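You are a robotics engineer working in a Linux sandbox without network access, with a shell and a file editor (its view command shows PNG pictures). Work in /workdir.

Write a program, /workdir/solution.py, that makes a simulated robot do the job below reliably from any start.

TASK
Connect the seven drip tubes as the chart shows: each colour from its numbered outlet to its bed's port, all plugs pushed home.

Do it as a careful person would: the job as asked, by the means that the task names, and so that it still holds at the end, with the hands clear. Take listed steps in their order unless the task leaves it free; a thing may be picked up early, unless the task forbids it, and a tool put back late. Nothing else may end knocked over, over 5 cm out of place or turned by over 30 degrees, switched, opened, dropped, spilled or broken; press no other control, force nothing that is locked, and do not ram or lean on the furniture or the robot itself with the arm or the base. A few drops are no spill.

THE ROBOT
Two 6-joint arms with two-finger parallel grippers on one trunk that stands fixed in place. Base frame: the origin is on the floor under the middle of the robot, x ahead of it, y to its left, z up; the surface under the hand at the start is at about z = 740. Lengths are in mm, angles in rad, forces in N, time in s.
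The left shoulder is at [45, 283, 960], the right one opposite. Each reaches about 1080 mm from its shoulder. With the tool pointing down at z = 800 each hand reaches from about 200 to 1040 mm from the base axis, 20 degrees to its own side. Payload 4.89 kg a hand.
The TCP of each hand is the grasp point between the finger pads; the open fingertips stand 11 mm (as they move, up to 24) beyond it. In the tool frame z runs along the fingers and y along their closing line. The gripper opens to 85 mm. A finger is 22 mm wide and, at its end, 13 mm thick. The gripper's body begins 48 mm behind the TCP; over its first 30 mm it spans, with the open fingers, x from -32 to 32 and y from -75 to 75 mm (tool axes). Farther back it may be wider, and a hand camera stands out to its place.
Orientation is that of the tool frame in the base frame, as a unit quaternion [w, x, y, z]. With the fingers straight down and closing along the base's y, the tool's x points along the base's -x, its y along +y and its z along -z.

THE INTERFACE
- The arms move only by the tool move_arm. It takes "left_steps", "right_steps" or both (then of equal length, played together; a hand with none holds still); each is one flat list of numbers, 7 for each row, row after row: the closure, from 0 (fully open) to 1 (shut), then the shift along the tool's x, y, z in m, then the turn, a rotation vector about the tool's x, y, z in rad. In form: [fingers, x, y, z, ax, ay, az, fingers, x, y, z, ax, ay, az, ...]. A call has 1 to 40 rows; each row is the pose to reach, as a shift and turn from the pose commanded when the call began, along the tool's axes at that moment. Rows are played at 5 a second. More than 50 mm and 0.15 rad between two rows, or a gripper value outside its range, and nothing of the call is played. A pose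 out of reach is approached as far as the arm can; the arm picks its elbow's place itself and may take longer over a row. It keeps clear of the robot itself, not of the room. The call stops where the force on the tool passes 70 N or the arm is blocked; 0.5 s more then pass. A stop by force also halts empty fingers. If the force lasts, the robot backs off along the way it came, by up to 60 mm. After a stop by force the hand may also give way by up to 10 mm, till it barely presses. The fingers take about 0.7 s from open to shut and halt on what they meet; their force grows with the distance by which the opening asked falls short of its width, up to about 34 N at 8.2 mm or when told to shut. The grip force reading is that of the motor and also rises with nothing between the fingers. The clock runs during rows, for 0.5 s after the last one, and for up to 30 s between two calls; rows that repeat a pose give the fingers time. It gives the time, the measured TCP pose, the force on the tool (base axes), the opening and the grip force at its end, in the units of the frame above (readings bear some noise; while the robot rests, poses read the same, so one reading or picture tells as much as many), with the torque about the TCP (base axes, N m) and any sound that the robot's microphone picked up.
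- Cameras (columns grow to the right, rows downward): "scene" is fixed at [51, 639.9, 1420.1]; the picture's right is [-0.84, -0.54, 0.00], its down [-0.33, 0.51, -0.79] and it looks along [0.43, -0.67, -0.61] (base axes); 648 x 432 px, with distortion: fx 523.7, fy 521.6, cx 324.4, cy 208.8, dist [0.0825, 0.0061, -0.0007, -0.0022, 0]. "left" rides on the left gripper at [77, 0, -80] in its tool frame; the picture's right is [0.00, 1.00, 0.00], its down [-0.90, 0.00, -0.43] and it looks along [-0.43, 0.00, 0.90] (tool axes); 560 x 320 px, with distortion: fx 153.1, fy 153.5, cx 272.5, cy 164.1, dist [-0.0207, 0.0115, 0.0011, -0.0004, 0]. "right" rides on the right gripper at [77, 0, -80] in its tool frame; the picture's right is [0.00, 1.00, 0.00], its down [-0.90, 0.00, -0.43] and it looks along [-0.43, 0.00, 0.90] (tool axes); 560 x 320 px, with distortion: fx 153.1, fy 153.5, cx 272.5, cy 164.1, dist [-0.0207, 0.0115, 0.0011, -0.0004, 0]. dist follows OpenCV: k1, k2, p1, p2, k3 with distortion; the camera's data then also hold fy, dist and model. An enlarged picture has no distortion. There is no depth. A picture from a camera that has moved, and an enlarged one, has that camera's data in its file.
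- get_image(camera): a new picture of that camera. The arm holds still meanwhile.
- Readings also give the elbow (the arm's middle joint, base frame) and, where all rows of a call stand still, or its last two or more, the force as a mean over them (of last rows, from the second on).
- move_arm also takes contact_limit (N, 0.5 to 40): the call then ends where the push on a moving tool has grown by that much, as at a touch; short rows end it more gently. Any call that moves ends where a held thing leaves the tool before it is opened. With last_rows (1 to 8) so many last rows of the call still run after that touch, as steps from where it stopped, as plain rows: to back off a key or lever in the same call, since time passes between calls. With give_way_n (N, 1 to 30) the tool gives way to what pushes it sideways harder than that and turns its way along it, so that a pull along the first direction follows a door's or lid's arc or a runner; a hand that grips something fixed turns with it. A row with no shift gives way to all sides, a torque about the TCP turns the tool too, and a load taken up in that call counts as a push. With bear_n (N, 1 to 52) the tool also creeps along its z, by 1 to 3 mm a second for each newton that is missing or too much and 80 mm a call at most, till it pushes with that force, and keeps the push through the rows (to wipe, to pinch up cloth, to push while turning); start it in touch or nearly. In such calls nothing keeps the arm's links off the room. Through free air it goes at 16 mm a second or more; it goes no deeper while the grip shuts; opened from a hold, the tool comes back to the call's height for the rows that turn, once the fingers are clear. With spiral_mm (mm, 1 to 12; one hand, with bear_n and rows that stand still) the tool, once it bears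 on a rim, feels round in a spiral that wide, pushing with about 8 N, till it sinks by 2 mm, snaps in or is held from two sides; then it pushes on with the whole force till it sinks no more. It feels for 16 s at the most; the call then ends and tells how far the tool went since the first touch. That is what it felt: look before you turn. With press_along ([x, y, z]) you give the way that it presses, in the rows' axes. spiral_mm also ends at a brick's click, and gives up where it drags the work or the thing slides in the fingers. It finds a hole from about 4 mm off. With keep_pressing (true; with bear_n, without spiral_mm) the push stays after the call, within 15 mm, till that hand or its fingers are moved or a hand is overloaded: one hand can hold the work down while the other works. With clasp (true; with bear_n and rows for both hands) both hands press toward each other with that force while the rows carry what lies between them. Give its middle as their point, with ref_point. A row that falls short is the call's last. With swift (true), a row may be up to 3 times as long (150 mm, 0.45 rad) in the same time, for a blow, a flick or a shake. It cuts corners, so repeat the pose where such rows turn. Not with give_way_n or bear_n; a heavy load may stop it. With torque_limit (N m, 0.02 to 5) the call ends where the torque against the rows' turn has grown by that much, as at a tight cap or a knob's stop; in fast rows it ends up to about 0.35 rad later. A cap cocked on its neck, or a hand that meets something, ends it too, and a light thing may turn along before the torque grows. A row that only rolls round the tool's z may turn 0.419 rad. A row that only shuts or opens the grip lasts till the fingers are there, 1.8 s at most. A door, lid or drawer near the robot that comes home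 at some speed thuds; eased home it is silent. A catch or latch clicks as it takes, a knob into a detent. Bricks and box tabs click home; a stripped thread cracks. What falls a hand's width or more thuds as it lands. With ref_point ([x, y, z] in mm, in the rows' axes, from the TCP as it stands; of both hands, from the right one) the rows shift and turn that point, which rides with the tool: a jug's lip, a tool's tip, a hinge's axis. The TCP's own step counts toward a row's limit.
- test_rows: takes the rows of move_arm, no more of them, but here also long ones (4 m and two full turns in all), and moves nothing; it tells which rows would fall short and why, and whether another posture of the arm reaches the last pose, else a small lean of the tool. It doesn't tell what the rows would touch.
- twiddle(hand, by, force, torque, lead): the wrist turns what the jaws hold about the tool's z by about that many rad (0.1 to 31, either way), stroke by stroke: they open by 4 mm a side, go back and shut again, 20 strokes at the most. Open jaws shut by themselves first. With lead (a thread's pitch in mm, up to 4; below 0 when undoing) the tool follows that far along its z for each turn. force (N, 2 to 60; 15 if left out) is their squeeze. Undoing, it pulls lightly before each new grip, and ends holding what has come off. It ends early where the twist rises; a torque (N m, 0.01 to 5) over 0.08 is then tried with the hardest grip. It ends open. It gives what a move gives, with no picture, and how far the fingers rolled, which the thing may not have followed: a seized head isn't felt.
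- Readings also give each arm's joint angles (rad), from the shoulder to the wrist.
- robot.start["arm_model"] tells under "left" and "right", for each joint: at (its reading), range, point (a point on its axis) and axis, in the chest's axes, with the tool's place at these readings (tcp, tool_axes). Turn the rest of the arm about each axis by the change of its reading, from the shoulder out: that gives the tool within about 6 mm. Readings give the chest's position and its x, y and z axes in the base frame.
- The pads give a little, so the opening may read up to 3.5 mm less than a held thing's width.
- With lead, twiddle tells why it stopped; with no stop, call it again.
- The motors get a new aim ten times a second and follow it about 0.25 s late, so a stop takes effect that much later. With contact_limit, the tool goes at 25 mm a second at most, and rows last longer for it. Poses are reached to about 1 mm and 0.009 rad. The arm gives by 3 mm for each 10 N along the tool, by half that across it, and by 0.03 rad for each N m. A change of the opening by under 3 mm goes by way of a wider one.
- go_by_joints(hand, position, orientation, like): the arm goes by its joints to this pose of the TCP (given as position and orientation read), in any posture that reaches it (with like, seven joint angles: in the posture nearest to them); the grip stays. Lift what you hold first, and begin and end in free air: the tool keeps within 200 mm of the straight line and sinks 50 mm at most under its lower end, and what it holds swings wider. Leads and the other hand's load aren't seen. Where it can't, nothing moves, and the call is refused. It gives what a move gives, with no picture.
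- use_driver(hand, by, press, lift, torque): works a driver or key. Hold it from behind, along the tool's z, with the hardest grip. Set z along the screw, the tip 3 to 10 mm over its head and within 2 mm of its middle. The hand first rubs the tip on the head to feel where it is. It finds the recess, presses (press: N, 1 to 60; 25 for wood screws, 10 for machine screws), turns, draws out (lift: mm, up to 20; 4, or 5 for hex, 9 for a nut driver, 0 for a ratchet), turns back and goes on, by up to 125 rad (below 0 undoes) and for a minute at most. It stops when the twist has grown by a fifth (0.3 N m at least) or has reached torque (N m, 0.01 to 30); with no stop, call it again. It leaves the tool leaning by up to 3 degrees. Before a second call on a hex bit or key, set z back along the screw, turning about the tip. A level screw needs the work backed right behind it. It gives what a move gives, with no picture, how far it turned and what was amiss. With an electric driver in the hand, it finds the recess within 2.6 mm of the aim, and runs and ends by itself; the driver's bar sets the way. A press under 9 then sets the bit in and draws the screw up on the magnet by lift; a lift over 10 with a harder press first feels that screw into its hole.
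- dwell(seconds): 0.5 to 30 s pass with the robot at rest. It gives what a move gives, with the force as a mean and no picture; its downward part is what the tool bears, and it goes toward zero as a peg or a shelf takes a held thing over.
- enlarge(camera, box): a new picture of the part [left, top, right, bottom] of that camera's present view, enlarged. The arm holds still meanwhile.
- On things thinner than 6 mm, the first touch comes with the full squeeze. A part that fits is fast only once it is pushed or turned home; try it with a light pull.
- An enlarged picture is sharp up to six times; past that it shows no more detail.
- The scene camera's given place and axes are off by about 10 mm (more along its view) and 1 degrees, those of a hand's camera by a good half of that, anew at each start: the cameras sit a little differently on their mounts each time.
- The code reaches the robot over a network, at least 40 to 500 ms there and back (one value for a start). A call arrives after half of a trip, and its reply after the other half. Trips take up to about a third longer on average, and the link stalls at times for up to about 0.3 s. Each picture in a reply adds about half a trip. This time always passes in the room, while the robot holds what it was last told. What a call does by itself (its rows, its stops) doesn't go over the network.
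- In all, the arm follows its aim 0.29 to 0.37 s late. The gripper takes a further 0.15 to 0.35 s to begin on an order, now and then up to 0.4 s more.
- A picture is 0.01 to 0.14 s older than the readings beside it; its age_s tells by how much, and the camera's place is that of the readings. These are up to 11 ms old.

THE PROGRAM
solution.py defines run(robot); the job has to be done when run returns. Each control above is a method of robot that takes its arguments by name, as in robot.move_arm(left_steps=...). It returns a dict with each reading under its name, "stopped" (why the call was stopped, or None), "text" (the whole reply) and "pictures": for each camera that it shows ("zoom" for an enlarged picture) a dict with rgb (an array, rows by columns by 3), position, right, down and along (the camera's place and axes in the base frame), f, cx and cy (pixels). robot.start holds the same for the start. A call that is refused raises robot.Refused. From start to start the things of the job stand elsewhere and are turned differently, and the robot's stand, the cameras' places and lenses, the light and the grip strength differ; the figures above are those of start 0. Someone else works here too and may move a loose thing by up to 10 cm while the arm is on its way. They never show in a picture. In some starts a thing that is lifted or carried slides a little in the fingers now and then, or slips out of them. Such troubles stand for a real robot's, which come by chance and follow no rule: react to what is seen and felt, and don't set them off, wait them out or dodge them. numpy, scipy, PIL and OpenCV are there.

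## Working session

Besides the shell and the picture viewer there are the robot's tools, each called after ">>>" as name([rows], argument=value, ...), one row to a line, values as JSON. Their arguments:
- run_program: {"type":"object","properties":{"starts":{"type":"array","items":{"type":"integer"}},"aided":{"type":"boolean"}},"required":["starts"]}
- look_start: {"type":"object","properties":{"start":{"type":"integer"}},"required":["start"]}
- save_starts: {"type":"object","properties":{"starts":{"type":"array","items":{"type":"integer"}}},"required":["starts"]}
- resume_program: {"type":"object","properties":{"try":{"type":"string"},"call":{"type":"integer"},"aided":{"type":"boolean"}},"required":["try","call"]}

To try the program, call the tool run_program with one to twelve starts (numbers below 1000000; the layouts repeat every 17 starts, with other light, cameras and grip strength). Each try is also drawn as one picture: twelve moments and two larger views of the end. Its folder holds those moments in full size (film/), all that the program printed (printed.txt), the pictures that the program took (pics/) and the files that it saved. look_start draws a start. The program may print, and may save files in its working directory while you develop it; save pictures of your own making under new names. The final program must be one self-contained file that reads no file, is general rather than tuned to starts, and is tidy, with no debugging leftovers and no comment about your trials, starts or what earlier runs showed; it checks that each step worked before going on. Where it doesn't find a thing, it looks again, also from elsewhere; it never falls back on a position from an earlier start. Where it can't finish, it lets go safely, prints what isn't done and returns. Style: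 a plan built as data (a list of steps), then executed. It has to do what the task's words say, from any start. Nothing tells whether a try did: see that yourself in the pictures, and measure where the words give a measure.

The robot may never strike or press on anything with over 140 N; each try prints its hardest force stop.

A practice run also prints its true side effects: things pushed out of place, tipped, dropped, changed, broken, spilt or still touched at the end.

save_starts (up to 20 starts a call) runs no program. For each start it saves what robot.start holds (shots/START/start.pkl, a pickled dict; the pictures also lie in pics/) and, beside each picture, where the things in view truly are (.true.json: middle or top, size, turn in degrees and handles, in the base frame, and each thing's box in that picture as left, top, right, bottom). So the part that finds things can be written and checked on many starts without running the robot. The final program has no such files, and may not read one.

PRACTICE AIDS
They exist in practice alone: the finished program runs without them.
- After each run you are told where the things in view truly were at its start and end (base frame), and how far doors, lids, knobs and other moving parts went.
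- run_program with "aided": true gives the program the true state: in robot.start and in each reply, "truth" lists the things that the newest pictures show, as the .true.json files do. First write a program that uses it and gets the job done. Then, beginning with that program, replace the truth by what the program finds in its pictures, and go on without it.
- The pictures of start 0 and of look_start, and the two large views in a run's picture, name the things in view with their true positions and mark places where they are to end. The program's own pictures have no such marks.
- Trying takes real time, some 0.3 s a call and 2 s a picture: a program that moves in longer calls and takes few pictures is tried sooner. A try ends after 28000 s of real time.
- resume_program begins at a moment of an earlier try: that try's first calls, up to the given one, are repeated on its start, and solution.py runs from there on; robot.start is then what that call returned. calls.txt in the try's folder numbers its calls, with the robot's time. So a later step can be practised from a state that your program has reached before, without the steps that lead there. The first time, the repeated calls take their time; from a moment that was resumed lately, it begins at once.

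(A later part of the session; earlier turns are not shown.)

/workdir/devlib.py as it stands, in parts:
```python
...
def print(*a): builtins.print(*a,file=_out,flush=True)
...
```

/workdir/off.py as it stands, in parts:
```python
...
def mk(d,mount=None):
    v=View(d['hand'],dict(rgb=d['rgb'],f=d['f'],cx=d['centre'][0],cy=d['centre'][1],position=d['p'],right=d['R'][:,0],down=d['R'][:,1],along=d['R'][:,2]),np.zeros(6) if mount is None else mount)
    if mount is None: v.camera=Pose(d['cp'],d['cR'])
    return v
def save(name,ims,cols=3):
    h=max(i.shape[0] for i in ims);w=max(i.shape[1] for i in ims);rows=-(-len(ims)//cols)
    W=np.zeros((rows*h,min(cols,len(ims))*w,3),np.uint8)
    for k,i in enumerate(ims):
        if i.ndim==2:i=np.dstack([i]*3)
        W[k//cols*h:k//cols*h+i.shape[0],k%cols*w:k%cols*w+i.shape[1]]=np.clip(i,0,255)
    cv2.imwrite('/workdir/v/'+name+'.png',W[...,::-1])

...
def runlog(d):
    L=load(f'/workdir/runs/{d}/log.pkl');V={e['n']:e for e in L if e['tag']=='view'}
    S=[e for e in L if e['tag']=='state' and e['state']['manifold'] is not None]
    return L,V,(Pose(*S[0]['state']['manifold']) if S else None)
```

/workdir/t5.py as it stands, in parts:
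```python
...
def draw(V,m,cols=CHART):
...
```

```bash
cd /workdir && cat src/b_manifold.py src/c_bench.py src/d_plug.py
```

```text
# ---------------------------------------------------------------- seeing the manifold
def yellowness(image):
    r, g, b = np.moveaxis(image, -1, 0)
    return (np.minimum(r, 1.25 * g) + g) / 2 - b


def port_places():
    return np.array([[0, y, 0] for y in PORTS.values()], float)


def disc(radius, size, pitch):
    r = np.hypot(*(np.indices((2 * size + 1,) * 2) - size)) * pitch
    return np.clip((radius - r) / pitch + .5, 0, 1).astype(np.float32)


def ring_kernel(pitch, surround):
    """Weights that compare a port's brass ring with its bore, and with the block round it."""
    size = int((17 if surround else 8) / pitch)
    bore = disc(BORE_R, size, pitch)
    ring = disc(RING_R - 1 if surround else BORE_R + 2, size, pitch) - bore
    rest = bore + disc(17, size, pitch) - disc(13, size, pitch) if surround else bore - disc(BORE_R - 2, size, pitch)
    return ring / ring.sum() - rest / rest.sum()


def face_grid(manifold, ys, zs):
    y, z = np.meshgrid(ys, zs)
    return manifold.at(np.stack([np.zeros_like(y), y, z], -1))


def find_manifold(views, bench):
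    """Sweep the row of ports through the room; returns its pose and how many ports it explains."""
    pitch, kernel = 2.5, ring_kernel(2.5, True)
    ys, zs = np.arange(-600, 650, pitch), np.arange(-30, 31, pitch)
    brass = [np.clip(yellowness(v.image) / (v.image.mean(2) + 30), 0, .6) for v in views]
    offsets = np.round(port_places()[:, 1] / pitch).astype(int)
    best = (0.0, None)
    for x, yaw in itertools.product(np.arange(400, 1000, 10.0), np.arange(-9, 10, 3.0)):
        plane = Pose(np.array([x, 0, bench + PORT_HEIGHT]), turn(Z, yaw))
        grid = face_grid(plane, ys, zs)
        rings = 0
        for view, image in zip(views, brass):
            response = cv2.filter2D(view.sample(image, grid) * view.sees(grid).astype(np.float32), -1, kernel)
            rings = rings + np.clip(cv2.dilate(response, np.ones((3, 3))) / .2, 0, 1)
        score = sum(np.roll(rings, -k, axis=1) for k in offsets)
        i, j = np.unravel_index(score.argmax(), score.shape)
        if score[i, j] > best[0]:
            best = (score[i, j], Pose(grid[i, j], plane.R))
    return best[1], best[0]


def find_bore(view, manifold, y, reach):
    """The pixel of the bore that is expected within reach (mm) of this place on the manifold, or None."""
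    pitch = .25
    span = np.arange(-reach - 8, reach + 8 + pitch / 2, pitch)
    grid = face_grid(manifold, y + span, span)
    if not view.sees(manifold.at([[0, y + a, b] for a in (-9, 9) for b in (-9, 9)])).all():
        return None
    patch = view.sample(view.image, grid)
    brass, kernel = yellowness(patch), ring_kernel(pitch, False)
    response = cv2.matchTemplate(brass, kernel, cv2.TM_CCORR)
    i, j = np.unravel_index(response.argmax(), response.shape)
    if not (0 < i < len(response) - 1 and 0 < j < len(response) - 1):
        return None
    shift = [(a - c) / (2 * (a - 2 * b + c)) for a, b, c in (response[i, j - 1:j + 2], response[i - 1:i + 2, j])]
    centre = np.array([0, y - reach + (j + shift[0]) * pitch, -reach + (i + shift[1]) * pitch])
    angle = np.linspace(0, 2 * np.pi, 16, endpoint=False)
    circle = np.stack([0 * angle, np.cos(angle), np.sin(angle)], -1)
    inner, outer = yellowness(view.sample(view.image, manifold.at(centre + np.array([3.5 * circle, 6.2 * circle]))))
    step = outer - inner
    if np.median(step) < 12 or step.min() < .35 * np.median(step):
        return None
    return view.project(manifold.at(centre))


def calibrate(views, guess):
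    """Fit the manifold's pose and both camera mounts to the bores seen.

    Returns the pose, the mounts, and for each hand the number of pictures that agree with them.
    """
    spread = np.array([4, 4, 4, .01, .01, .01])

    def unpack(v):
        mounts = {h: v[4 + 6 * i:10 + 6 * i] * spread for i, h in enumerate(HANDS)}
        for view in views:
            view.set_mount(mounts[view.hand])
        return Pose(guess.p + v[:3], turn(Z, v[3]) @ guess.R), mounts

    def misses(v):
        pose = unpack(v)[0]
        return [view.project(pose.at(np.outer(list(bores), Y))) - list(bores.values()) for view, bores in seen]

    def residuals(v):
        """A shift common to one picture's bores counts once: it comes from that picture's pose reading."""
        return np.concatenate([v[4:]] + [np.r_[m.mean(0) / .4, (m - m.mean(0)).ravel() / .2] for m in misses(v)])

    v = np.zeros(16)
    for reach, scale in ((16, 10.0), (6, 3.0), (2, 1.5)):
        pose = unpack(v)[0]
        seen = [(view, {y: find_bore(view, pose, y, reach) for y in PORTS.values()}) for view in views]
        seen = [(view, {y: b for y, b in bores.items() if b is not None}) for view, bores in seen]
        seen = [(view, bores) for view, bores in seen if len(bores) >= 2]
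        v = least_squares(residuals, v, loss="soft_l1", f_scale=scale).x
    agree = [view.hand for (view, _), m in zip(seen, misses(v)) if np.median(np.linalg.norm(m, axis=1)) < 1]
    return *unpack(v), {h: agree.count(h) for h in HANDS}


# ---------------------------------------------------------------- seeing the tubes on the bench
# colour: its hue, the spread of that, and its least saturation
HUES = {"red": (358, 11, .33), "orange": (25, 8, .33), "yellow": (52, 8, .33), "green": (128, 25, .25),
        "blue": (220, 12, .37), "purple": (275, 20, .25), "brass": (38, 6, .3), "pin": (38, 12, .24)}


def ramp(x, low, high):
    return np.clip((x - low) / (high - low), 0, 1)


def likeness(view, colour):
    """For each pixel, from 0 to 1: how much it looks like this colour."""
    hue, saturation, value = cv2.split(cv2.cvtColor(view.image, cv2.COLOR_RGB2HSV))
    hue -= 6 * ramp(np.float32(view.rgb[..., 0]), 242, 253)     # overexposed red drifts towards yellow
    if colour == "white":
        return ramp(saturation, .3, .18) * ramp(value, 50, 80)
    middle, width, least = HUES[colour]
    off = np.abs((hue - middle + 180) % 360 - 180)
    return ramp(off, width + 4, width) * ramp(saturation, least - .06, least + .06) * ramp(value, 15, 30)


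def across(d):
    return np.stack([-d[..., 1], d[..., 0]], -1)


def heading(angle):
    return np.stack([np.cos(angle), np.sin(angle)], -1)


def peaks(points, scores, apart, most):
    """The indices of the best points that lie at least this far apart."""
    order, chosen = np.argsort(-scores)[:20000], []
    while len(order) and len(chosen) < most:
        chosen.append(order[0])
        order = order[np.linalg.norm(points[order] - points[order[0]], axis=1) > apart]
    return chosen


class BenchMap:
    """The bench from above, one cell to the mm, in the manifold's x and y."""
    CORNER, SHAPE, STEP = np.array([-440, -430]), (460, 940), 5.0

    def __init__(self, views, manifold):
        x, y = np.indices(self.SHAPE) + self.CORNER[:, None, None]
        cells = manifold.at(np.stack([x, y, 0 * x + TUBE_R + 1 - PORT_HEIGHT], -1))
        self.maps, total = dict.fromkeys([*CHART, "brass", "thing"], 0.0), 1e-9
        for view in views:
            u = view.project(cells)
            weight = ramp(np.minimum(u, np.array(view.rgb.shape[1::-1]) - 1 - u).min(-1), 0, 300) ** 8
            weight = (weight * 1e12).astype(np.float32)
            for name, layer in self.layers(view).items():
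                self.maps[name] = self.maps[name] + weight * view.sample(layer, cells)
            total = total + weight
        self.maps = {name: np.float32(layer / total) for name, layer in self.maps.items()}

    @staticmethod
    def layers(view):
        layers = {colour: likeness(view, colour) for colour in [*CHART, "brass"]}
        grey = view.image.mean(2)
        around = cv2.medianBlur(np.clip(grey, 0, 255).astype(np.uint8), 41) + 1.0
        sunlit = np.percentile(grey, 75)
        brighter = ramp(grey / around, 1.03, 1.13) * np.maximum(ramp(grey / around, 2.2, 1.8), ramp(grey / sunlit, 1.04, 1.1))
        layers["white"] = (layers["white"] * brighter).astype(np.float32)
        vivid = ramp(1 - view.image.min(2) / view.image.max(2), .35, .5)
        white = layers["white"] * ramp(grey / around, 1.08, 1.18)
        layers["thing"] = np.max([vivid, white, ramp(grey / sunlit, .2, .12)], axis=0).astype(np.float32)
        return layers

    def value(self, name, points):
        return lookup(self.maps[name], (points - self.CORNER)[..., ::-1])

    def mean(self, name, points, directions, along, aside):
        """The layer's mean over a pattern of offsets, laid at each point in its direction."""
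        sideways = across(directions)
        places = np.array([points + a * directions + b * sideways for a in along for b in aside])
        return self.value(name, places).mean(0)

    def plugness(self, colour, rears, directions):
        """How much it looks as if a plug began at these points and pointed this way."""
        body = self.mean(colour, rears, directions, (7, 13, 19, 25), (-5, 0, 5))
        beside = self.mean(colour, rears, directions, (-6, 8, 22, 36), (-11, 11))
        neck = self.mean(colour, rears, directions, (-9, -5, 34, 39), (-6, 6))
        pin = self.mean("brass", rears, directions, (32, 35, 38), (-1, 1))
        tail = self.mean(colour, rears, directions, (-8, -14, -20), (-1, 1))
        ahead = self.mean(colour, rears, directions, (47, 53), (-1, 1))
        return (body - beside - neck) * (.5 + .2 * pin + .3 * (tail - ahead))

    def tubeness(self, colour, points, directions):
        core = self.mean(colour, points, directions, (-1, 1), (-1.5, 0, 1.5))
        return core - .7 * self.mean(colour, points, directions, (0,), (-5.5, 5.5))

    def plugs(self, colour, most=4):
        """The likeliest plugs of this colour: rear points, headings and scores."""
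        solid = cv2.blur(self.maps[colour], (9, 9))[::2, ::2]
        middles = np.argwhere(solid > .7) * 2.0 + self.CORNER
        middles = middles[::len(middles) // 1500 + 1]
        angles = np.tile(np.radians(np.arange(0, 360, 10.0)), len(middles))
        rears = np.repeat(middles, 36, axis=0) - 16 * heading(angles)
        scores = self.plugness(colour, rears, heading(angles))
        best = peaks(rears + 16 * heading(angles), scores, 14, most)
        return [(rears[k], angles[k], scores[k]) for k in best if scores[k] > .2]

    def follow(self, colour, rear, angle):
        """Follow a tube from this plug to its middle, keeping the best ways at each step: score and line."""
        bends = np.radians(np.arange(-20, 21, 4.0))
        lines, angles, scores = rear[None, None], np.array([angle + np.pi]), np.zeros(1)
        for _ in range(int(TUBE_LENGTH / 2 / self.STEP)):
            parent = np.repeat(np.arange(len(scores)), len(bends))
            bend = np.tile(bends, len(scores))
            angles = angles[parent] + bend
            tips = lines[parent, -1] + self.STEP * heading(angles)
            scores = scores[parent] + self.tubeness(colour, tips, heading(angles)) - 4 * bend ** 2
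            order = np.argsort(-scores)
            states = np.round(np.c_[tips / 1.5, angles / .1])[order] @ [1e6, 1e3, 1]
            kept = order[np.sort(np.unique(states, return_index=True)[1])[:100]]
            lines = np.concatenate([lines[parent[kept]], tips[kept, None]], 1)
            retraced = (np.linalg.norm(lines[:, :-8] - lines[:, -1:], axis=2) < 4).any(1)
            angles, scores = angles[kept], scores[kept] - retraced
        return scores.max() / lines.shape[1], lines[scores.argmax()]

    def legs(self, colour):
        """The middle lines of this colour's two half tubes, each from its plug on; fewer where hidden."""
        traced = [(self.follow(colour, rear, angle), plugness) for rear, angle, plugness in self.plugs(colour)]
        traced = sorted(((score + plugness, line) for (score, line), plugness in traced if score > .35),
                        key=lambda leg: -leg[0])
        return [line for score, line in traced[:2] if score > .85]

    def covered(self, colour, legs):
        """About how many mm of this tube and its plugs lie under other tubes."""
        lines = [np.vstack([line[0] + 25 * unit(line[0] - line[1]), line]) for line in legs]
        points = np.vstack([np.linspace(a, b, int(np.linalg.norm(b - a) + .5), endpoint=False)
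                            for line in lines for a, b in zip(line, line[1:])])
        others = np.max([self.value(other, points) for other in CHART if other != colour], axis=0)
        return np.sum(others - self.value(colour, points) > .6) + 20 * (2 - len(legs))

    def crowding(self, points, directions):
        """From 0 to 1: how much lies where fingers astride these points would come down."""
        return np.max([self.mean("thing", points, directions, (a - 2, a, a + 2), (side * (b - 1), side * (b + 1)))
                       for a in range(-11, 12, 4) for b in range(8, 24, 3) for side in (-1, 1)], axis=0)

    def pinch(self, colour, legs, shunned):
        """The best place to pinch this tube: its cost, its point, and the direction and way to the nearer plug."""
        points = np.vstack([line[4:-2] for line in legs])
        directions = unit(np.vstack([line[2:-4] - line[6:] for line in legs]))
        reach = np.concatenate([np.arange(4, len(line) - 2) * self.STEP for line in legs])
        seen = self.mean(colour, points, directions, range(-12, 13, 3), (0,))
        cost = (np.abs(reach - 100) / 60 + 4 * self.crowding(points, directions) + 6 * (1 - seen)
                + 9 * ramp(points[:, 0], -90, -50) + 9 * ramp(-points[:, 0], 320, 345)
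                + 9 * ramp(points[:, 1], 325, 375) + 9 * ramp(-points[:, 1], 265, 315)
                + 20 * ramp(-directions[:, 0], .55, .8))
        for place in shunned:
            cost += 3 * ramp(np.linalg.norm(points - place, axis=1), 25, 10)
        k = cost.argmin()
        return cost[k], points[k], directions[k], reach[k]

    def recentre(self, colour, point, direction):
        """The point and direction of this colour's tube close to the expected ones."""
        along, aside, swing = np.mgrid[-8:9:4, -14:14.1:.5, -24:25:4].reshape(3, -1)
        points = point + np.outer(along, direction) + np.outer(aside, across(direction))
        directions = heading(np.arctan2(direction[1], direction[0]) + np.radians(swing))
        seen = np.mean([self.tubeness(colour, points + a * directions, directions) for a in range(-12, 13, 4)], axis=0)
        centred = self.mean(colour, points, directions, range(-12, 13, 4), (-2.5, 2.5))
        k = np.argmax(seen + .3 * centred - .3 * self.crowding(points, directions) - (aside / 40) ** 2 - (along / 50) ** 2)
        if seen[k] < .4:
            raise Trouble(f"the {colour} tube is no longer where it was seen")
        return points[k], directions[k]


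# ---------------------------------------------------------------- seeing a plug
def downward_directions(n):
    """Evenly spread directions within 60 degrees of straight down."""
    z, angle = (np.arange(n) + .5) / 2 / n - 1, np.arange(n) * np.pi * (3 - 5 ** .5)
    return np.c_[np.sqrt(1 - z * z)[:, None] * heading(angle), z]


class PlugFit:
    """Fits a plug's outline to pictures. A plug is given by its shoulder, where the pin begins, and its axis."""
    # points of the outline: place along the axis, radius, angle from the side round the forward rim
    OUTLINE = np.array([(x, PLUG_R, 0) for x in (-21, -16, -12, -8, -5, -2)]
                       + [(-.3, PLUG_R - .5, .6), (-.3, PLUG_R - .5, .95), (-34, TUBE_R, 0), (-39, TUBE_R, 0)]
                       + [(x, PIN_R, 0) for x in (2, 4.5, 7, 9.5, 12)]
                       + [(PIN_LENGTH - .2, PIN_R - .4, angle) for angle in (.8, 1.3)])
    ON_PIN = OUTLINE[:, 0] > 0

    def __init__(self, views, colour):
        self.views, self.layers = views, []
        self.random = np.random.default_rng(0)
        for view in views:
            logs = np.log(cv2.GaussianBlur(view.image, (0, 0), .7) + 15)
            shades = logs - .6 * logs.mean(2, keepdims=True)
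            self.layers.append(np.dstack([shades, likeness(view, colour), likeness(view, "pin")]).astype(np.float32))

    def outline(self, view, shoulders, axes, margin):
        """The outline's points for this view, widened by the margin: [plug, side, point, xyz]."""
        x, radius, angle = self.OUTLINE.T
        sight = unit(shoulders - view.camera.p)
        aside = unit(np.cross(axes, sight))
        slant = (axes * sight).sum(-1, keepdims=True)
        hidden = np.clip(PLUG_R * slant / np.sqrt(1.001 - slant ** 2), 0, PIN_LENGTH - 1)
        x = np.where(self.ON_PIN, hidden + x * (1 - hidden / PIN_LENGTH), x)
        forward = (radius * np.abs(slant) + margin) * np.sin(angle)
        middle = shoulders[:, None] + x[..., None] * axes[:, None] + forward[..., None] * np.cross(sight, aside)[:, None]
        width = ((radius + margin) * np.cos(angle))[:, None] * aside[:, None]
        return np.stack([middle + width, middle - width], 1)

    def matches(self, shoulders, axes, margin):
        """From 0 to 1, how well each outline point lies on an edge of the right colour: [view, plug, point]."""
        out = []
        for view, layers in zip(self.views, self.layers):
            inner, outer = (view.sample(layers, self.outline(view, shoulders, axes, m)) for m in (-margin, margin))
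            contrast = np.linalg.norm(inner[..., :3] - outer[..., :3], axis=-1)
            brass = inner[..., 4].max(1, keepdims=True)         # one side of the pin may bear a highlight
            colour = np.where(self.ON_PIN, brass, inner[..., 3])
            out.append((colour * contrast / (contrast + .2)).mean(1) * view.sees(shoulders)[:, None])
        return np.array(out)

    def refine(self, shoulder, axis, prior=lambda shoulders, axes: 0, reach=3.0):
        """The best fit near this one, and its score."""
        mean, spread = np.r_[shoulder, 20 * axis], np.eye(6) * reach ** 2
        pixel = max(view.camera.local(shoulder)[2] / view.f for view in self.views)
        for margin in np.geomspace(2, 1.3 * pixel, 16):
            tried = self.random.multivariate_normal(mean, spread + np.eye(6) * (.12 * margin) ** 2, 500)
            shoulders, axes = tried[:, :3], unit(tried[:, 3:])
            scores = self.matches(shoulders, axes, margin).mean((0, 2)) + prior(shoulders, axes)
            best = np.c_[shoulders, 20 * axes][np.argsort(-scores)[:40]]
            mean, spread = best.mean(0), 1.3 * np.cov(best.T)
        shoulder, axis = mean[:3], unit(mean[3:])
        return shoulder, axis, self.matches(shoulder[None], axis[None], 1).mean()

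    def search(self, points):
        """The likeliest plugs with their pin at one of these points, best first."""
        pinness = 1
        for view, layers in zip(self.views, self.layers):
            scale = view.f / view.camera.local(points.mean(0))[2]
            body, pin, broad = (cv2.GaussianBlur(layers[..., k], (0, 0), mm * scale) for k, mm in ((3, 3), (4, 1.5), (4, 8)))
            beside = cv2.dilate(body, np.ones((int(30 * scale),) * 2))
            pinness = pinness * view.sample(np.maximum(pin - .7 * broad, 0) * beside, points) * view.sees(points)
        pins = points[peaks(points, pinness, 3.5, 200)]
        axes = np.tile(downward_directions(100), (len(pins), 1))
        shoulders = np.repeat(pins, 100, axis=0) - 8 * axes
        scores = self.matches(shoulders, axes, 2.2).mean(2).prod(0)
        found = [self.refine(shoulders[k], axes[k]) for k in peaks(shoulders - 20 * axes, scores, 8, 8)]
        return sorted(found, key=lambda plug: -plug[2])

    def held(self, fingers, expected):
        """The pose of the plug that lies between these fingers about as expected, and how well its pin fits."""
        def between_pads(shoulders, axes):
            return -.1 * (fingers.local(shoulders)[:, 1] ** 2 + (20 * axes @ fingers.R[:, 1]) ** 2)

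        x, z, pitch = np.mgrid[-12:12.1:1.5, -12:12.1:1.5, -30:31:6].reshape(3, -1)
        shoulders = expected.at(np.c_[x, 0 * x, z])
        axes = np.insert(heading(np.radians(pitch)), 1, 0, axis=1) @ expected.R.T
        scores = self.matches(shoulders, axes, 1.2).mean((0, 2))
        fits = [self.refine(shoulders[k], axes[k], between_pads, 1.0) for k in peaks(shoulders, scores, 2, 3)]
        shoulder, axis, _ = max(fits, key=lambda fit: fit[2])
        axis = unit(axis - (axis @ fingers.R[:, 1]) * fingers.R[:, 1])
        pin = self.matches(shoulder[None], axis[None], .6)[..., self.ON_PIN].mean()
        return Pose(fingers.at(fingers.local(shoulder) * [1, 0, 1]), frame(axis, -fingers.R[:, 2])), pin
```

```bash
cd /workdir && cat src/dev.py off.py sm.sh mk.sh t10.py t5.py t13.py
```

```text
# ---- development aids
import pickle, builtins, time, traceback, functools
_out=open('out.txt','w')
np.set_printoptions(suppress=True,precision=1,linewidth=200)
def log(*a): builtins.print(*a,file=_out,flush=True)
CUR=dict(step='',job=None,calls=0,views=0)
def keep(tag,**k):
    with open('log.pkl','ab') as f: pickle.dump(dict(tag=tag,step=CUR['step'],call=CUR['calls'],colour=CUR['job'].colour if CUR['job'] else None,**k),f)
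def vd(v): return dict(hand=v.hand,rgb=v.rgb,f=v.f,centre=v.centre,p=v.nominal.p,R=v.nominal.R,cp=v.camera.p,cR=v.camera.R)
def ypr(R): return Rotation.from_matrix(R@tool().T).as_euler('ZXY',degrees=True)[[0,2,1]]*[1,-1,1]
def loc(p):
    j=CUR['job']; return p if j is None or j.manifold is None else j.manifold.local(p)
def wrap(cls,name,after,before=None):
    f=getattr(cls,name)
    @functools.wraps(f)
    def g(self,*a,**k):
        if before: before(self,*a,**k)
        r=f(self,*a,**k)
        if after: after(self,r,*a,**k)
        return r
    setattr(cls,name,g)
def _read(A,r,reply):
    CUR['calls']+=1
    CUR['heard']=CUR.get('heard','')+''.join(l for l in reply['text'].splitlines() if 'heard' in l)
wrap(Arms,'read',_read)
def _move(A,r,ways,**k):
    l=A.reply
    for h,w in ways.items():
        w=w[-1] if isinstance(w,list) else w
        log(f"  #{CUR['calls']-1} t={l['clock']} {h[0]}",loc(A.pose[h].p),'err',A.pose[h].p-w.p,round(np.degrees(np.linalg.norm(rotvec(A.pose[h].R.T@w.R))),1),'F',l[h+'_ft_force'],'op',l[h+'_opening'],(r or '')[:140],CUR.pop('heard',''))
    CUR['goal']={**CUR.get('goal',{}),**{h:(w[-1] if isinstance(w,list) else w) for h,w in ways.items()}}
wrap(Arms,'move',_move)
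def _look(A,v,hand,point,zoom):
    CUR['calls']+=1;CUR['views']+=1;v.n=CUR['views']
    g=CUR.get('goal',{}).get(hand)
    if g is not None and zoom>5: log(f"  view {v.n} {hand[0]} err",np.array2string(v.tool.p-g.p,precision=2),np.array2string(np.degrees(rotvec(v.tool.R@g.R.T)),precision=2))
    keep('view',n=v.n,v=vd(v),point=np.array(point),truth=A.reply.get('truth'))
wrap(Arms,'look',_look)
def _search(F,r,points):
    o=[x for x in r if np.linalg.norm(x[0]-20*x[1]-r[0][0]+20*r[0][1])>5]
    log('  search',F.views[0].n,loc(r[0][0]),np.round(r[0][1]*100),round(float(r[0][2]),2),'next',[round(float(x[2]),2) for x in o[:2]])
    keep('search',views=[v.n for v in F.views],r=r,lo=points.min(0),hi=points.max(0))
wrap(PlugFit,'search',_search)
def _pinch(j,r): log('  pinch',r[0],r[1],r[2],r[3],'views to',CUR['views'])
wrap(Job,'choose_pinch',_pinch)
wrap(BenchMap,'recentre',lambda B,r,*a:log('  recentre',r[0]-a[1],r[1]*100))
def _held(F,r,fingers,expected):
    H=r[0].inv()@fingers
    log('  inhand',F.views[0].n,np.array2string(H.p-Job.HOLD.p,precision=2),ypr(H.R)[1].round(1),round(float(r[1]),2));keep('inhand',hand=OTHER[F.views[0].hand],p=H.inv().p,R=H.inv().R,views=[CUR['views']-1,CUR['views']])
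wrap(PlugFit,'held',_held)
def _begin(name):
    def b(j,*a):
        CUR['job']=j;CUR['step']=name;log(f"== {name} {a} {j.colour} call {CUR['calls']-1} cpu {time.process_time():.0f}")
        keep('state',state={k:((v.p,v.R) if isinstance(v,Pose) else v) for k,v in vars(j).items() if k!='arms'},mount=j.arms.mount,grip=dict(j.arms.grip))
    return b
for _n in ('locate_manifold','pick_up_tube','take_plug','plug_in','unplug','check_plugs','park'):
    if hasattr(Job,_n): wrap(Job,_n,None,_begin(_n))
def _bp(B,r,colour,legs,sh): log('   option',colour,len(legs),'cov',B.covered(colour,legs),'cost',round(r[0],1),r[1],r[3])
wrap(BenchMap,'pinch',_bp)
_ti=Trouble.__init__
def _t(self,*a): log('!! TROUBLE',*a);_ti(self,*a)
Trouble.__init__=_t
import glob,pickle,time,sys
import numpy as np
for f in sorted(glob.glob('/workdir/src/[a-e]_*.py')): exec(compile(open(f).read(),f,'exec'))
np.set_printoptions(suppress=True,precision=2,linewidth=200)
def load(f):
    out=[]
    with open(f,'rb') as fh:
        while True:
            try: out.append(pickle.load(fh))
            except EOFError: return out
def mk(d,mount=None):
    v=View(d['hand'],dict(rgb=d['rgb'],f=d['f'],cx=d['centre'][0],cy=d['centre'][1],position=d['p'],right=d['R'][:,0],down=d['R'][:,1],along=d['R'][:,2]),np.zeros(6) if mount is None else mount)
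    if mount is None: v.camera=Pose(d['cp'],d['cR'])
    return v
def save(name,ims,cols=3):
    h=max(i.shape[0] for i in ims);w=max(i.shape[1] for i in ims);rows=-(-len(ims)//cols)
    W=np.zeros((rows*h,min(cols,len(ims))*w,3),np.uint8)
    for k,i in enumerate(ims):
        if i.ndim==2:i=np.dstack([i]*3)
        W[k//cols*h:k//cols*h+i.shape[0],k%cols*w:k%cols*w+i.shape[1]]=np.clip(i,0,255)
    cv2.imwrite('/workdir/v/'+name+'.png',W[...,::-1])

def overlay(F,plugs,crop=None):
    ims=[]
    for v in F.views:
        k=2;im=cv2.resize(np.ascontiguousarray(v.rgb),None,fx=k,fy=k,interpolation=cv2.INTER_CUBIC)
        for i,(s,a,_) in enumerate(plugs):
            for u in v.project(F.outline(v,s[None],a[None],0)).reshape(-1,2):cv2.circle(im,tuple(np.int32(((u+.5)*k-.5)*16)),20,[(0,255,255),(255,0,255)][i>0],-1,cv2.LINE_AA,4)
        if crop:
            c=v.project(plugs[0][0]-5*plugs[0][1])*k;im=cv2.getRectSubPix(im,(crop,crop),tuple(np.clip(c,0,[1119,635])))
        else: im=cv2.resize(im,None,fx=.5,fy=.5,interpolation=cv2.INTER_AREA)
        ims.append(im)
    return ims
def runlog(d):
    L=load(f'/workdir/runs/{d}/log.pkl');V={e['n']:e for e in L if e['tag']=='view'}
    S=[e for e in L if e['tag']=='state' and e['state']['manifold'] is not None]
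    return L,V,(Pose(*S[0]['state']['manifold']) if S else None)
grep -n -E "^== (pick|unplug|check|park)|TROUBLE|pinch|search|inhand|blocked|passed|pop|thud" runs/$1/out.txt | sed 's/views to//; s/(array//; s/  */ /g' | cut -c1-${2:-130}
cat src/[a-e]_*.py src/dev.py $1 > solution.py; python -c "import ast;ast.parse(open('/workdir/solution.py').read())"
from off import *
ims=[]
L,V,m=runlog(sys.argv[1])
for e in L:
    if e['tag']=='search' and str(e['views'][0]) in sys.argv[2:]:
        F=PlugFit([mk(V[n]['v']) for n in e['views']],e['colour']);ims+=overlay(F,e['r'][:1])
save('a',ims,3)
from off import *
COL=dict(red=(255,0,0),blue=(0,0,255),yellow=(255,255,0),green=(0,255,0),orange=(255,128,0),purple=(200,0,255),white=(0,255,255))
def ortho(V,m):
    x,y=np.indices(BenchMap.SHAPE)+BenchMap.CORNER[:,None,None];G=m.at(np.stack([x,y,0*x-46],-1));acc=0;W=0
    for v in V:
        u=v.project(G);w=np.clip(np.minimum(u,[559,317]-u).min(-1),0,None)**4
        acc=acc+v.sample(v.image,G)*w[...,None];W=W+w
    return np.ascontiguousarray(np.clip(acc/(W[...,None]+1e-9),0,255).astype(np.uint8))
def px(P): return np.int32((P-BenchMap.CORNER)[...,::-1]*16)
def draw(V,m,cols=CHART):
    B=BenchMap(V,m);im=ortho(V,m)//2+60;o=[]
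    for c in cols:
        l=B.legs(c)
        if not l: o.append(c[0]+' none');continue
        for x in l: cv2.polylines(im,[px(x)],False,COL[c],1,cv2.LINE_AA,4)
        k,p,d,_=B.pinch(c,l,[]);o.append(f'{c[0]}{len(l)} {B.covered(c,l)} {k:.1f}')
        for s in(-1,1):cv2.polylines(im,[px(np.array([p+a*d+s*b*across(d) for a,b in((-11,8),(11,8),(11,21),(-11,21))]))],True,COL[c],1,cv2.LINE_AA,4)
    return im[::-1,::-1],o,B
if __name__=='__main__':
  ims=[];wh=[]
  for d in sys.argv[1:]:
    L=load(f'runs/{d}/log.pkl');m=[Pose(e['p'],e['R']) for e in L if e['tag']=='manifold'][0]
    V=[mk(e['v']) for e in L if e['tag']=='survey'][:4];t=time.time();im,o,B=draw(V,m)
    print(d,o,round(time.time()-t,1));ims.append(im);wh.append(B.maps['thing'][::-1,::-1]*255)
  save('a',ims,2);save('b',wh,2)
from off import *
ims=[]
for d in sys.argv[1:]:
    L,V,m=runlog(d)
    for e in L:
        if e['tag']=='search':
            F=PlugFit([mk(V[n]['v']) for n in e['views']],e['colour']);t=time.time();R=F.search((e['lo']+e['hi'])/2+np.mgrid[-90:91:3,-75:76:3,-95:96:3].reshape(3,-1).T)
            o=[r for r in R if np.linalg.norm(r[0]-20*r[1]-R[0][0]+20*R[0][1])>5]
            print(d,e['colour'],m.local(R[0][0]),R[0][1],round(R[0][2],2),'n',len(R)-len(o),'next',round(o[0][2],2) if o else None,round(time.time()-t,1));ims+=overlay(F,R[:1],240)
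save('a',ims,8)
```

```bash
cd /workdir && cat runs/021_start3/printed.txt; sh sm.sh 021_start3 170 | head -230
```

```text
take_plug: no white plug was seen dangling
pick_up_tube: the orange tube did not come up
take_plug: no white plug was seen dangling
take_plug: no white plug was seen dangling
pick_up_tube: the white tube is no longer where it was seen
pick_up_tube: the fingers missed the white tube
take_plug: no white plug was seen dangling
take_plug: no white plug was seen dangling
take_plug: no white plug was seen dangling
Not done: the white tube from outlet 7 to POTS.
20:== pick_up_tube () None call 27 cpu 12
30: pinch white [-157.3 -49.5] [0.6 0.8] 100.0 22
45: search 24 [-118.1 -1.4 115.7] [ 47. -81. -34.] 0.41 next [0.4, 0.4]
49: search 27 [-146.8 43.1 114.9] [ 38. -65. -66.] 0.4 next [0.39, 0.39]
53: search 30 [-143.9 14. 206.4] [ 15. -83. -54.] 0.44 next [0.43, 0.4]
56:!! TROUBLE no white plug was seen dangling
60:== pick_up_tube () white call 66 cpu 43
70: pinch purple [-239.2 -247.8] [1. 0.1] 100.0 36
85: search 38 [-196.3 19.4 167.4] [ 35. -15. -93.] 0.7 next [0.57]
97: search 41 [-184.2 26.7 177.1] [ 41. 18. -89.] 0.72 next []
108: inhand 44 [ 1.92 0. -0.38] 22.6 0.73
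122: inhand 48 [-0.55 0. -0.26] 21.6 0.73
131:== pick_up_tube () purple call 128 cpu 66
140: pinch blue [-265.6 100.9] [ 0.9 -0.4] 105.0 55
155: search 57 [-185.8 43.9 158.9] [ 36. 16. -92.] 0.76 next []
167: search 60 [-197.4 30. 178.9] [ 47. -15. -87.] 0.49 next [0.43, 0.43]
171: search 63 [-284.8 -29.6 109.9] [ 13. -82. -56.] 0.03 next [0.03, 0.03]
175: search 66 [-197.8 30.2 179.2] [ 47. -15. -87.] 0.75 next []
186: inhand 69 [-0.46 0. -0.03] 22.0 0.7
200: inhand 73 [ 2.25 0. -2.22] 22.6 0.73
209:== pick_up_tube () blue call 202 cpu 98
217: pinch green [-145.1 323.8] [-0.4 -0.9] 120.0 80
232: search 82 [-178.2 44.5 154. ] [ 33. 14. -93.] 0.74 next []
244: search 85 [-189.4 31.1 174.7] [ 43. -14. -89.] 0.66 next []
255: inhand 88 [-3.6 0. 1.71] 22.6 0.75
269: inhand 92 [ 0.18 0. -1.75] 23.3 0.71
278:== pick_up_tube () green call 264 cpu 119
285: pinch yellow [-219.3 320.6] [ 1. -0.2] 100.0 99
300: search 101 [-190.5 41.4 163.9] [ 34. 17. -92.] 0.76 next [0.53]
312: search 104 [-187.7 34.1 170.5] [ 43. -15. -89.] 0.73 next [0.53, 0.52]
323: inhand 107 [-0.94 0. 0.33] 22.0 0.73
337: inhand 111 [1.41 0. 0.26] 21.6 0.74
346:== pick_up_tube () yellow call 326 cpu 140
352: pinch orange [-106.2 -187.8] [0.8 0.6] 85.0 118
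361: #339 t=764.7 r [-202.5 -188.7 11.9] err [-2.5 0.3 1.9] 0.6 F [0.8, 0.6, 0.7] op 5.5 heard: pop
363:!! TROUBLE the orange tube did not come up
367:== pick_up_tube () orange call 343 cpu 145
373: pinch orange [-226.8 -175.6] [1. 0.1] 105.0 123
388: search 125 [-185.8 21.8 164.2] [ 36. -11. -93.] 0.76 next []
400: search 128 [-191.3 34. 181.7] [ 44. 21. -87.] 0.71 next [0.63]
411: inhand 131 [ 3.16 -0. 1.83] 17.3 0.66
425: inhand 135 [0.39 0. 0.84] 18.2 0.75
434:== pick_up_tube () orange call 405 cpu 168
439: pinch red [-155. 203.9] [ 0.8 -0.6] 110.0 142
454: search 144 [-167.8 46.4 154.7] [ 59. 28. -76.] 0.74 next []
466: search 147 [-100.5 -50.6 82.9] [ 0. -84. -54.] 0.24 next [0.24, 0.24]
470: search 150 [-111.2 62. 107.8] [ 32. -56. -76.] 0.25 next [0.23, 0.23]
474: search 153 [-176.1 16.7 192. ] [ 39. -17. -90.] 0.73 next []
485: inhand 156 [-0.88 0. 0.47] 20.4 0.78
499: inhand 160 [ 3.41 0. -1.6 ] 20.9 0.71
508:== pick_up_tube () red call 479 cpu 199
512: pinch white [-232. 116.] [-0.4 -0.9] 25.0 167
527: search 169 [-137.3 46.8 149.8] [ 2. 95. -33.] 0.41 next [0.4, 0.4]
531: search 172 [-131.7 52.7 134.3] [ -3. 64. -77.] 0.34 next [0.32, 0.31]
535: search 175 [-163.5 7. 210.5] [ -3. 71. -70.] 0.4 next [0.38, 0.38]
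538:!! TROUBLE no white plug was seen dangling
542:== pick_up_tube () white call 518 cpu 221
546: pinch white [-300.2 92.2] [ 0.9 -0.4] 100.0 181
561: search 183 [-168.5 9.4 186.7] [ 18. 71. -68.] 0.42 next [0.34, 0.31]
565: search 186 [-134.5 30.8 134.8] [ 14. 95. -29.] 0.41 next [0.34, 0.34]
569: search 189 [-130.3 59.2 165. ] [ 23. 91. -35.] 0.41 next [0.39, 0.39]
572:!! TROUBLE no white plug was seen dangling
576:== pick_up_tube () white call 557 cpu 251
580: pinch white [-420.2 49.6] [0.1 1. ] 85.0 195
583:!! TROUBLE the white tube is no longer where it was seen
587:== pick_up_tube () white call 567 cpu 256
591: pinch white [ 109.1 -292.3] [-1. 0.] 100.0 200
597:!! TROUBLE the fingers missed the white tube
601:== pick_up_tube () white call 579 cpu 261
605: pinch white [-199.7 26.8] [ 1. -0.1] 155.0 205
620: search 207 [-175.4 21.5 170. ] [-23. -76. -61.] 0.47 next [0.44, 0.43]
624: search 210 [-141.1 62.5 110.3] [ 39. -83. -41.] 0.39 next [0.38, 0.37]
628: search 213 [-176.2 8.2 172.2] [-15. 44. -89.] 0.62 next [0.52, 0.43]
640: search 216 [-137.5 69. 142.1] [ 67. 63. -39.] 0.39 next [0.39, 0.38]
644: search 219 [-135. 45.3 130. ] [ 10. 95. -30.] 0.41 next [0.36, 0.36]
648: search 222 [-165.3 7.8 211.8] [ 6. 61. -79.] 0.4 next [0.37, 0.36]
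651:!! TROUBLE no white plug was seen dangling
655:== pick_up_tube () white call 644 cpu 307
659: pinch white [-242.9 218.4] [-0.1 -1. ] 105.0 228
674: search 230 [-137.8 68.3 142.6] [ 67. 62. -41.] 0.4 next [0.39, 0.35]
678: search 233 [-130.3 51.4 133.6] [-18. 71. -68.] 0.35 next [0.35, 0.35]
682: search 236 [-165.3 5.7 212.5] [ 6. 62. -78.] 0.4 next [0.37, 0.35]
685:!! TROUBLE no white plug was seen dangling
689:== pick_up_tube () white call 683 cpu 334
693: pinch white [-207.1 38.2] [1. 0.3] 100.0 242
708: search 244 [-139.3 45.1 152.3] [ 10. 94. -33.] 0.43 next [0.41, 0.41]
712: search 247 [-183.8 -34.9 167.5] [-24. 82. -52.] 0.35 next [0.35, 0.34]
716: search 250 [-130.5 52.9 167.7] [ -4. 85. -53.] 0.39 next [0.37, 0.36]
719:!! TROUBLE no white plug was seen dangling
723:== park () white call 722 cpu 361
```

```bash
cd /workdir && python t10.py 021_start3 24 27 30 183 186 189 207 213 && echo ok
```

```text
ok
```

View /workdir/v/a.png

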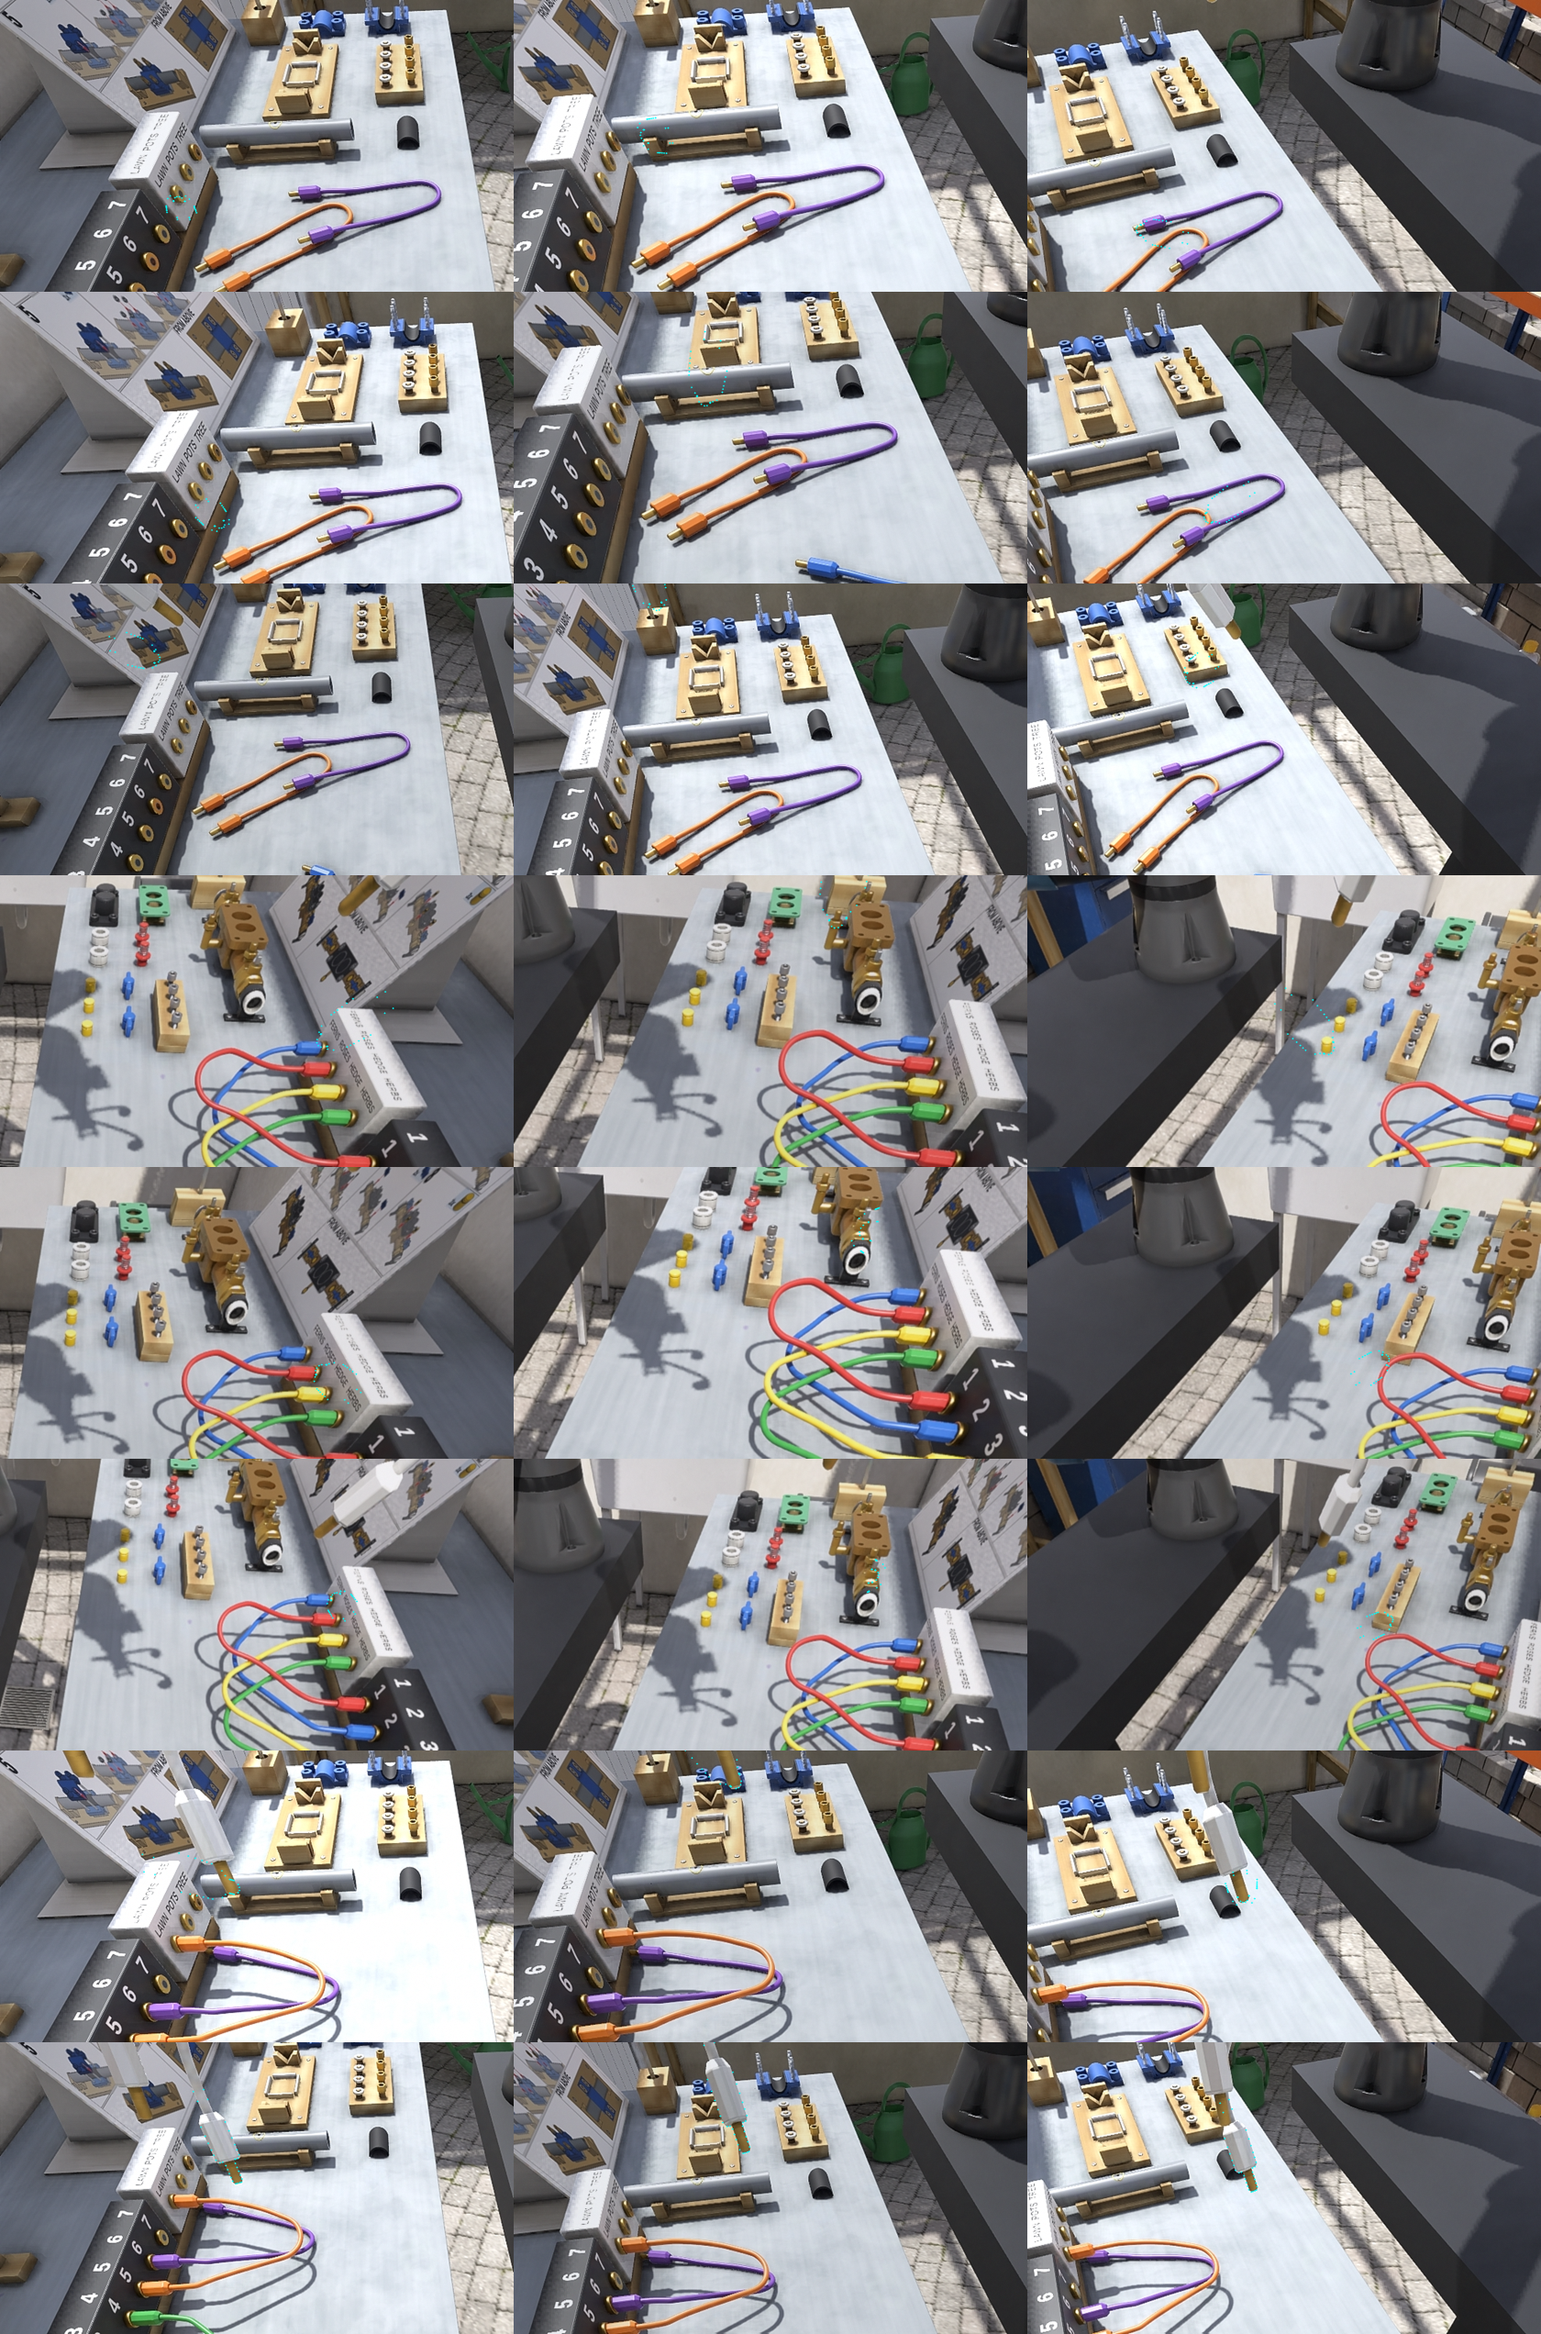

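```bash
cd /workdir && cat > t14.py <<'E'
from t5 import *
ims=[]
for a in sys.argv[1:]:
    d,n=a.split(':');L,V,m=runlog(d);n=int(n)
    im,o,B=draw([mk(V[k]['v']) for k in range(n-3,n+1)],m);print(a,o);ims.append(im)
save('a',ims,2)
E
python t14.py 021_start3:22 021_start3:167 021_start3:181 021_start3:195 021_start3:200 021_start3:205 021_start3:228 021_start3:242; cat kin.py t9.py
```

```text
021_start3:22 ['r2 26 1.1', 'b2 0 0.1', 'y2 19 0.5', 'g2 0 0.4', 'o2 27 0.0', 'p2 0 0.0', 'w2 0 0.0']
021_start3:167 ['r2 3 18.2', 'b none', 'y1 35 15.9', 'g none', 'o2 21 1.4', 'p2 7 0.7', 'w2 13 4.1']
021_start3:181 ['r2 4 21.0', 'b none', 'y none', 'g none', 'o2 0 0.7', 'p2 6 0.0', 'w2 0 2.1']
021_start3:195 ['r2 3 19.4', 'b none', 'y1 20 28.4', 'g1 31 15.4', 'o2 20 1.5', 'p2 7 0.6', 'w2 0 11.3']
021_start3:200 ['r2 2 21.3', 'b1 25 9.1', 'y none', 'g none', 'o2 1 0.7', 'p2 8 0.5', 'w1 20 39.8']
021_start3:205 ['r2 3 18.0', 'b1 20 12.5', 'y none', 'g1 31 17.5', 'o2 20 0.8', 'p2 6 0.8', 'w2 0 4.3']
021_start3:228 ['r2 0 19.9', 'b1 25 10.1', 'y none', 'g none', 'o2 20 0.6', 'p2 6 0.5', 'w2 0 0.1']
021_start3:242 ['r2 3 20.7', 'b1 20 11.9', 'y none', 'g2 14 4.8', 'o2 2 0.7', 'p2 6 0.3', 'w2 4 1.9']
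import pickle,numpy as np
from scipy.spatial.transform import Rotation as Rot
S=pickle.load(open('/workdir/shots/0/start.pkl','rb'));M=S['arm_model'];C=np.array(S['chest position'])
def fk(h,q):
    m=M[h];R=np.eye(3);t=np.zeros(3);P=[];A=[]
    for a,p,q0,qi in zip(m['axis'],m['point'],m['at'],q):
        a=np.array(a);p=np.array(p);P.append(R@p+t+C);A.append(R@a)
        Ri=Rot.from_rotvec(a*(qi-q0)).as_matrix();t=t+R@(p-Ri@p);R=R@Ri
    return R@np.array(m['tcp'])+t+C,R@np.array(m['tool_axes']).T,np.array(P),np.array(A)
def ik(h,p,R,q=None):
    q=np.array(M[h]['at'] if q is None else q,float);rg=np.array(M[h]['range'])
    for i in range(100):
        p0,R0,P,A=fk(h,q);e=np.r_[(p-p0)/300,Rot.from_matrix(R@R0.T).as_rotvec()]
        J=np.r_[np.cross(A,p0-P).T/300,A.T]
        if np.linalg.norm(e)<1e-4:break
        d=J.T@np.linalg.solve(J@J.T+1e-3*np.eye(6),e);q=np.clip(q+d*min(1,.3/np.abs(d).max()),rg[:,0],rg[:,1])
    return q,np.linalg.norm(e)*300,np.linalg.svd(J)[1][-1],P
from off import *
import kin
def holding(p): R=tool(0,p);return Pose(-18*X-15*R[:,2],R)
def viewp(t,h,az,yaw,dip=27,pit=-55):
    c=t+240*np.r_[np.cos(np.radians(dip))*heading(np.radians(SIDE[h]*az)),np.sin(np.radians(dip))]
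    return Pose(c,tool(SIDE[h]*yaw,pit)@CAMERA.R)@CAMERA.inv()
for fx in (540,690,890):
  for h in ('right',):
    s=SIDE[h];t=np.array([fx-190,0,940.])
    for name,lean in (('g1',turn(Z,-s*20)@turn(Y,90-22)@X),('g2',turn(Z,s*(24-35))@turn(Y,90-27)@X),('g3',turn(Z,s*(90))@turn(Y,90-20)@X),('g4',turn(Z,-s*(90))@turn(Y,90-20)@X)):
        g=Pose(t,frame(lean,turn(Z,s*70)@X))@holding(22)
        W=[Pose(np.array([fx-170,s*330,1100.]),tool()),viewp(t,h,112,85),viewp(t,h,68,68),g.shifted(-60*g.R[:,2]),g,Pose(np.array([fx-170,s*60,1150.]),tool(s*35,22))]
        q=None;o=[]
        for a,b in zip(W,W[1:]):
            sv=[];dq=0;E=0
            for k in np.linspace(0,1,12):
                P=a.toward(b,k);q2,e,v,J=kin.ik(h,P.p,P.R,q);sv.append(v);E=max(E,e)
                if q is not None:dq=max(dq,np.abs(q2-q).max())
                q=q2
            o.append(f'{E:.0f}/{min(sv):.2f}/{dq:.2f}')
        print(fx,name,o)
```

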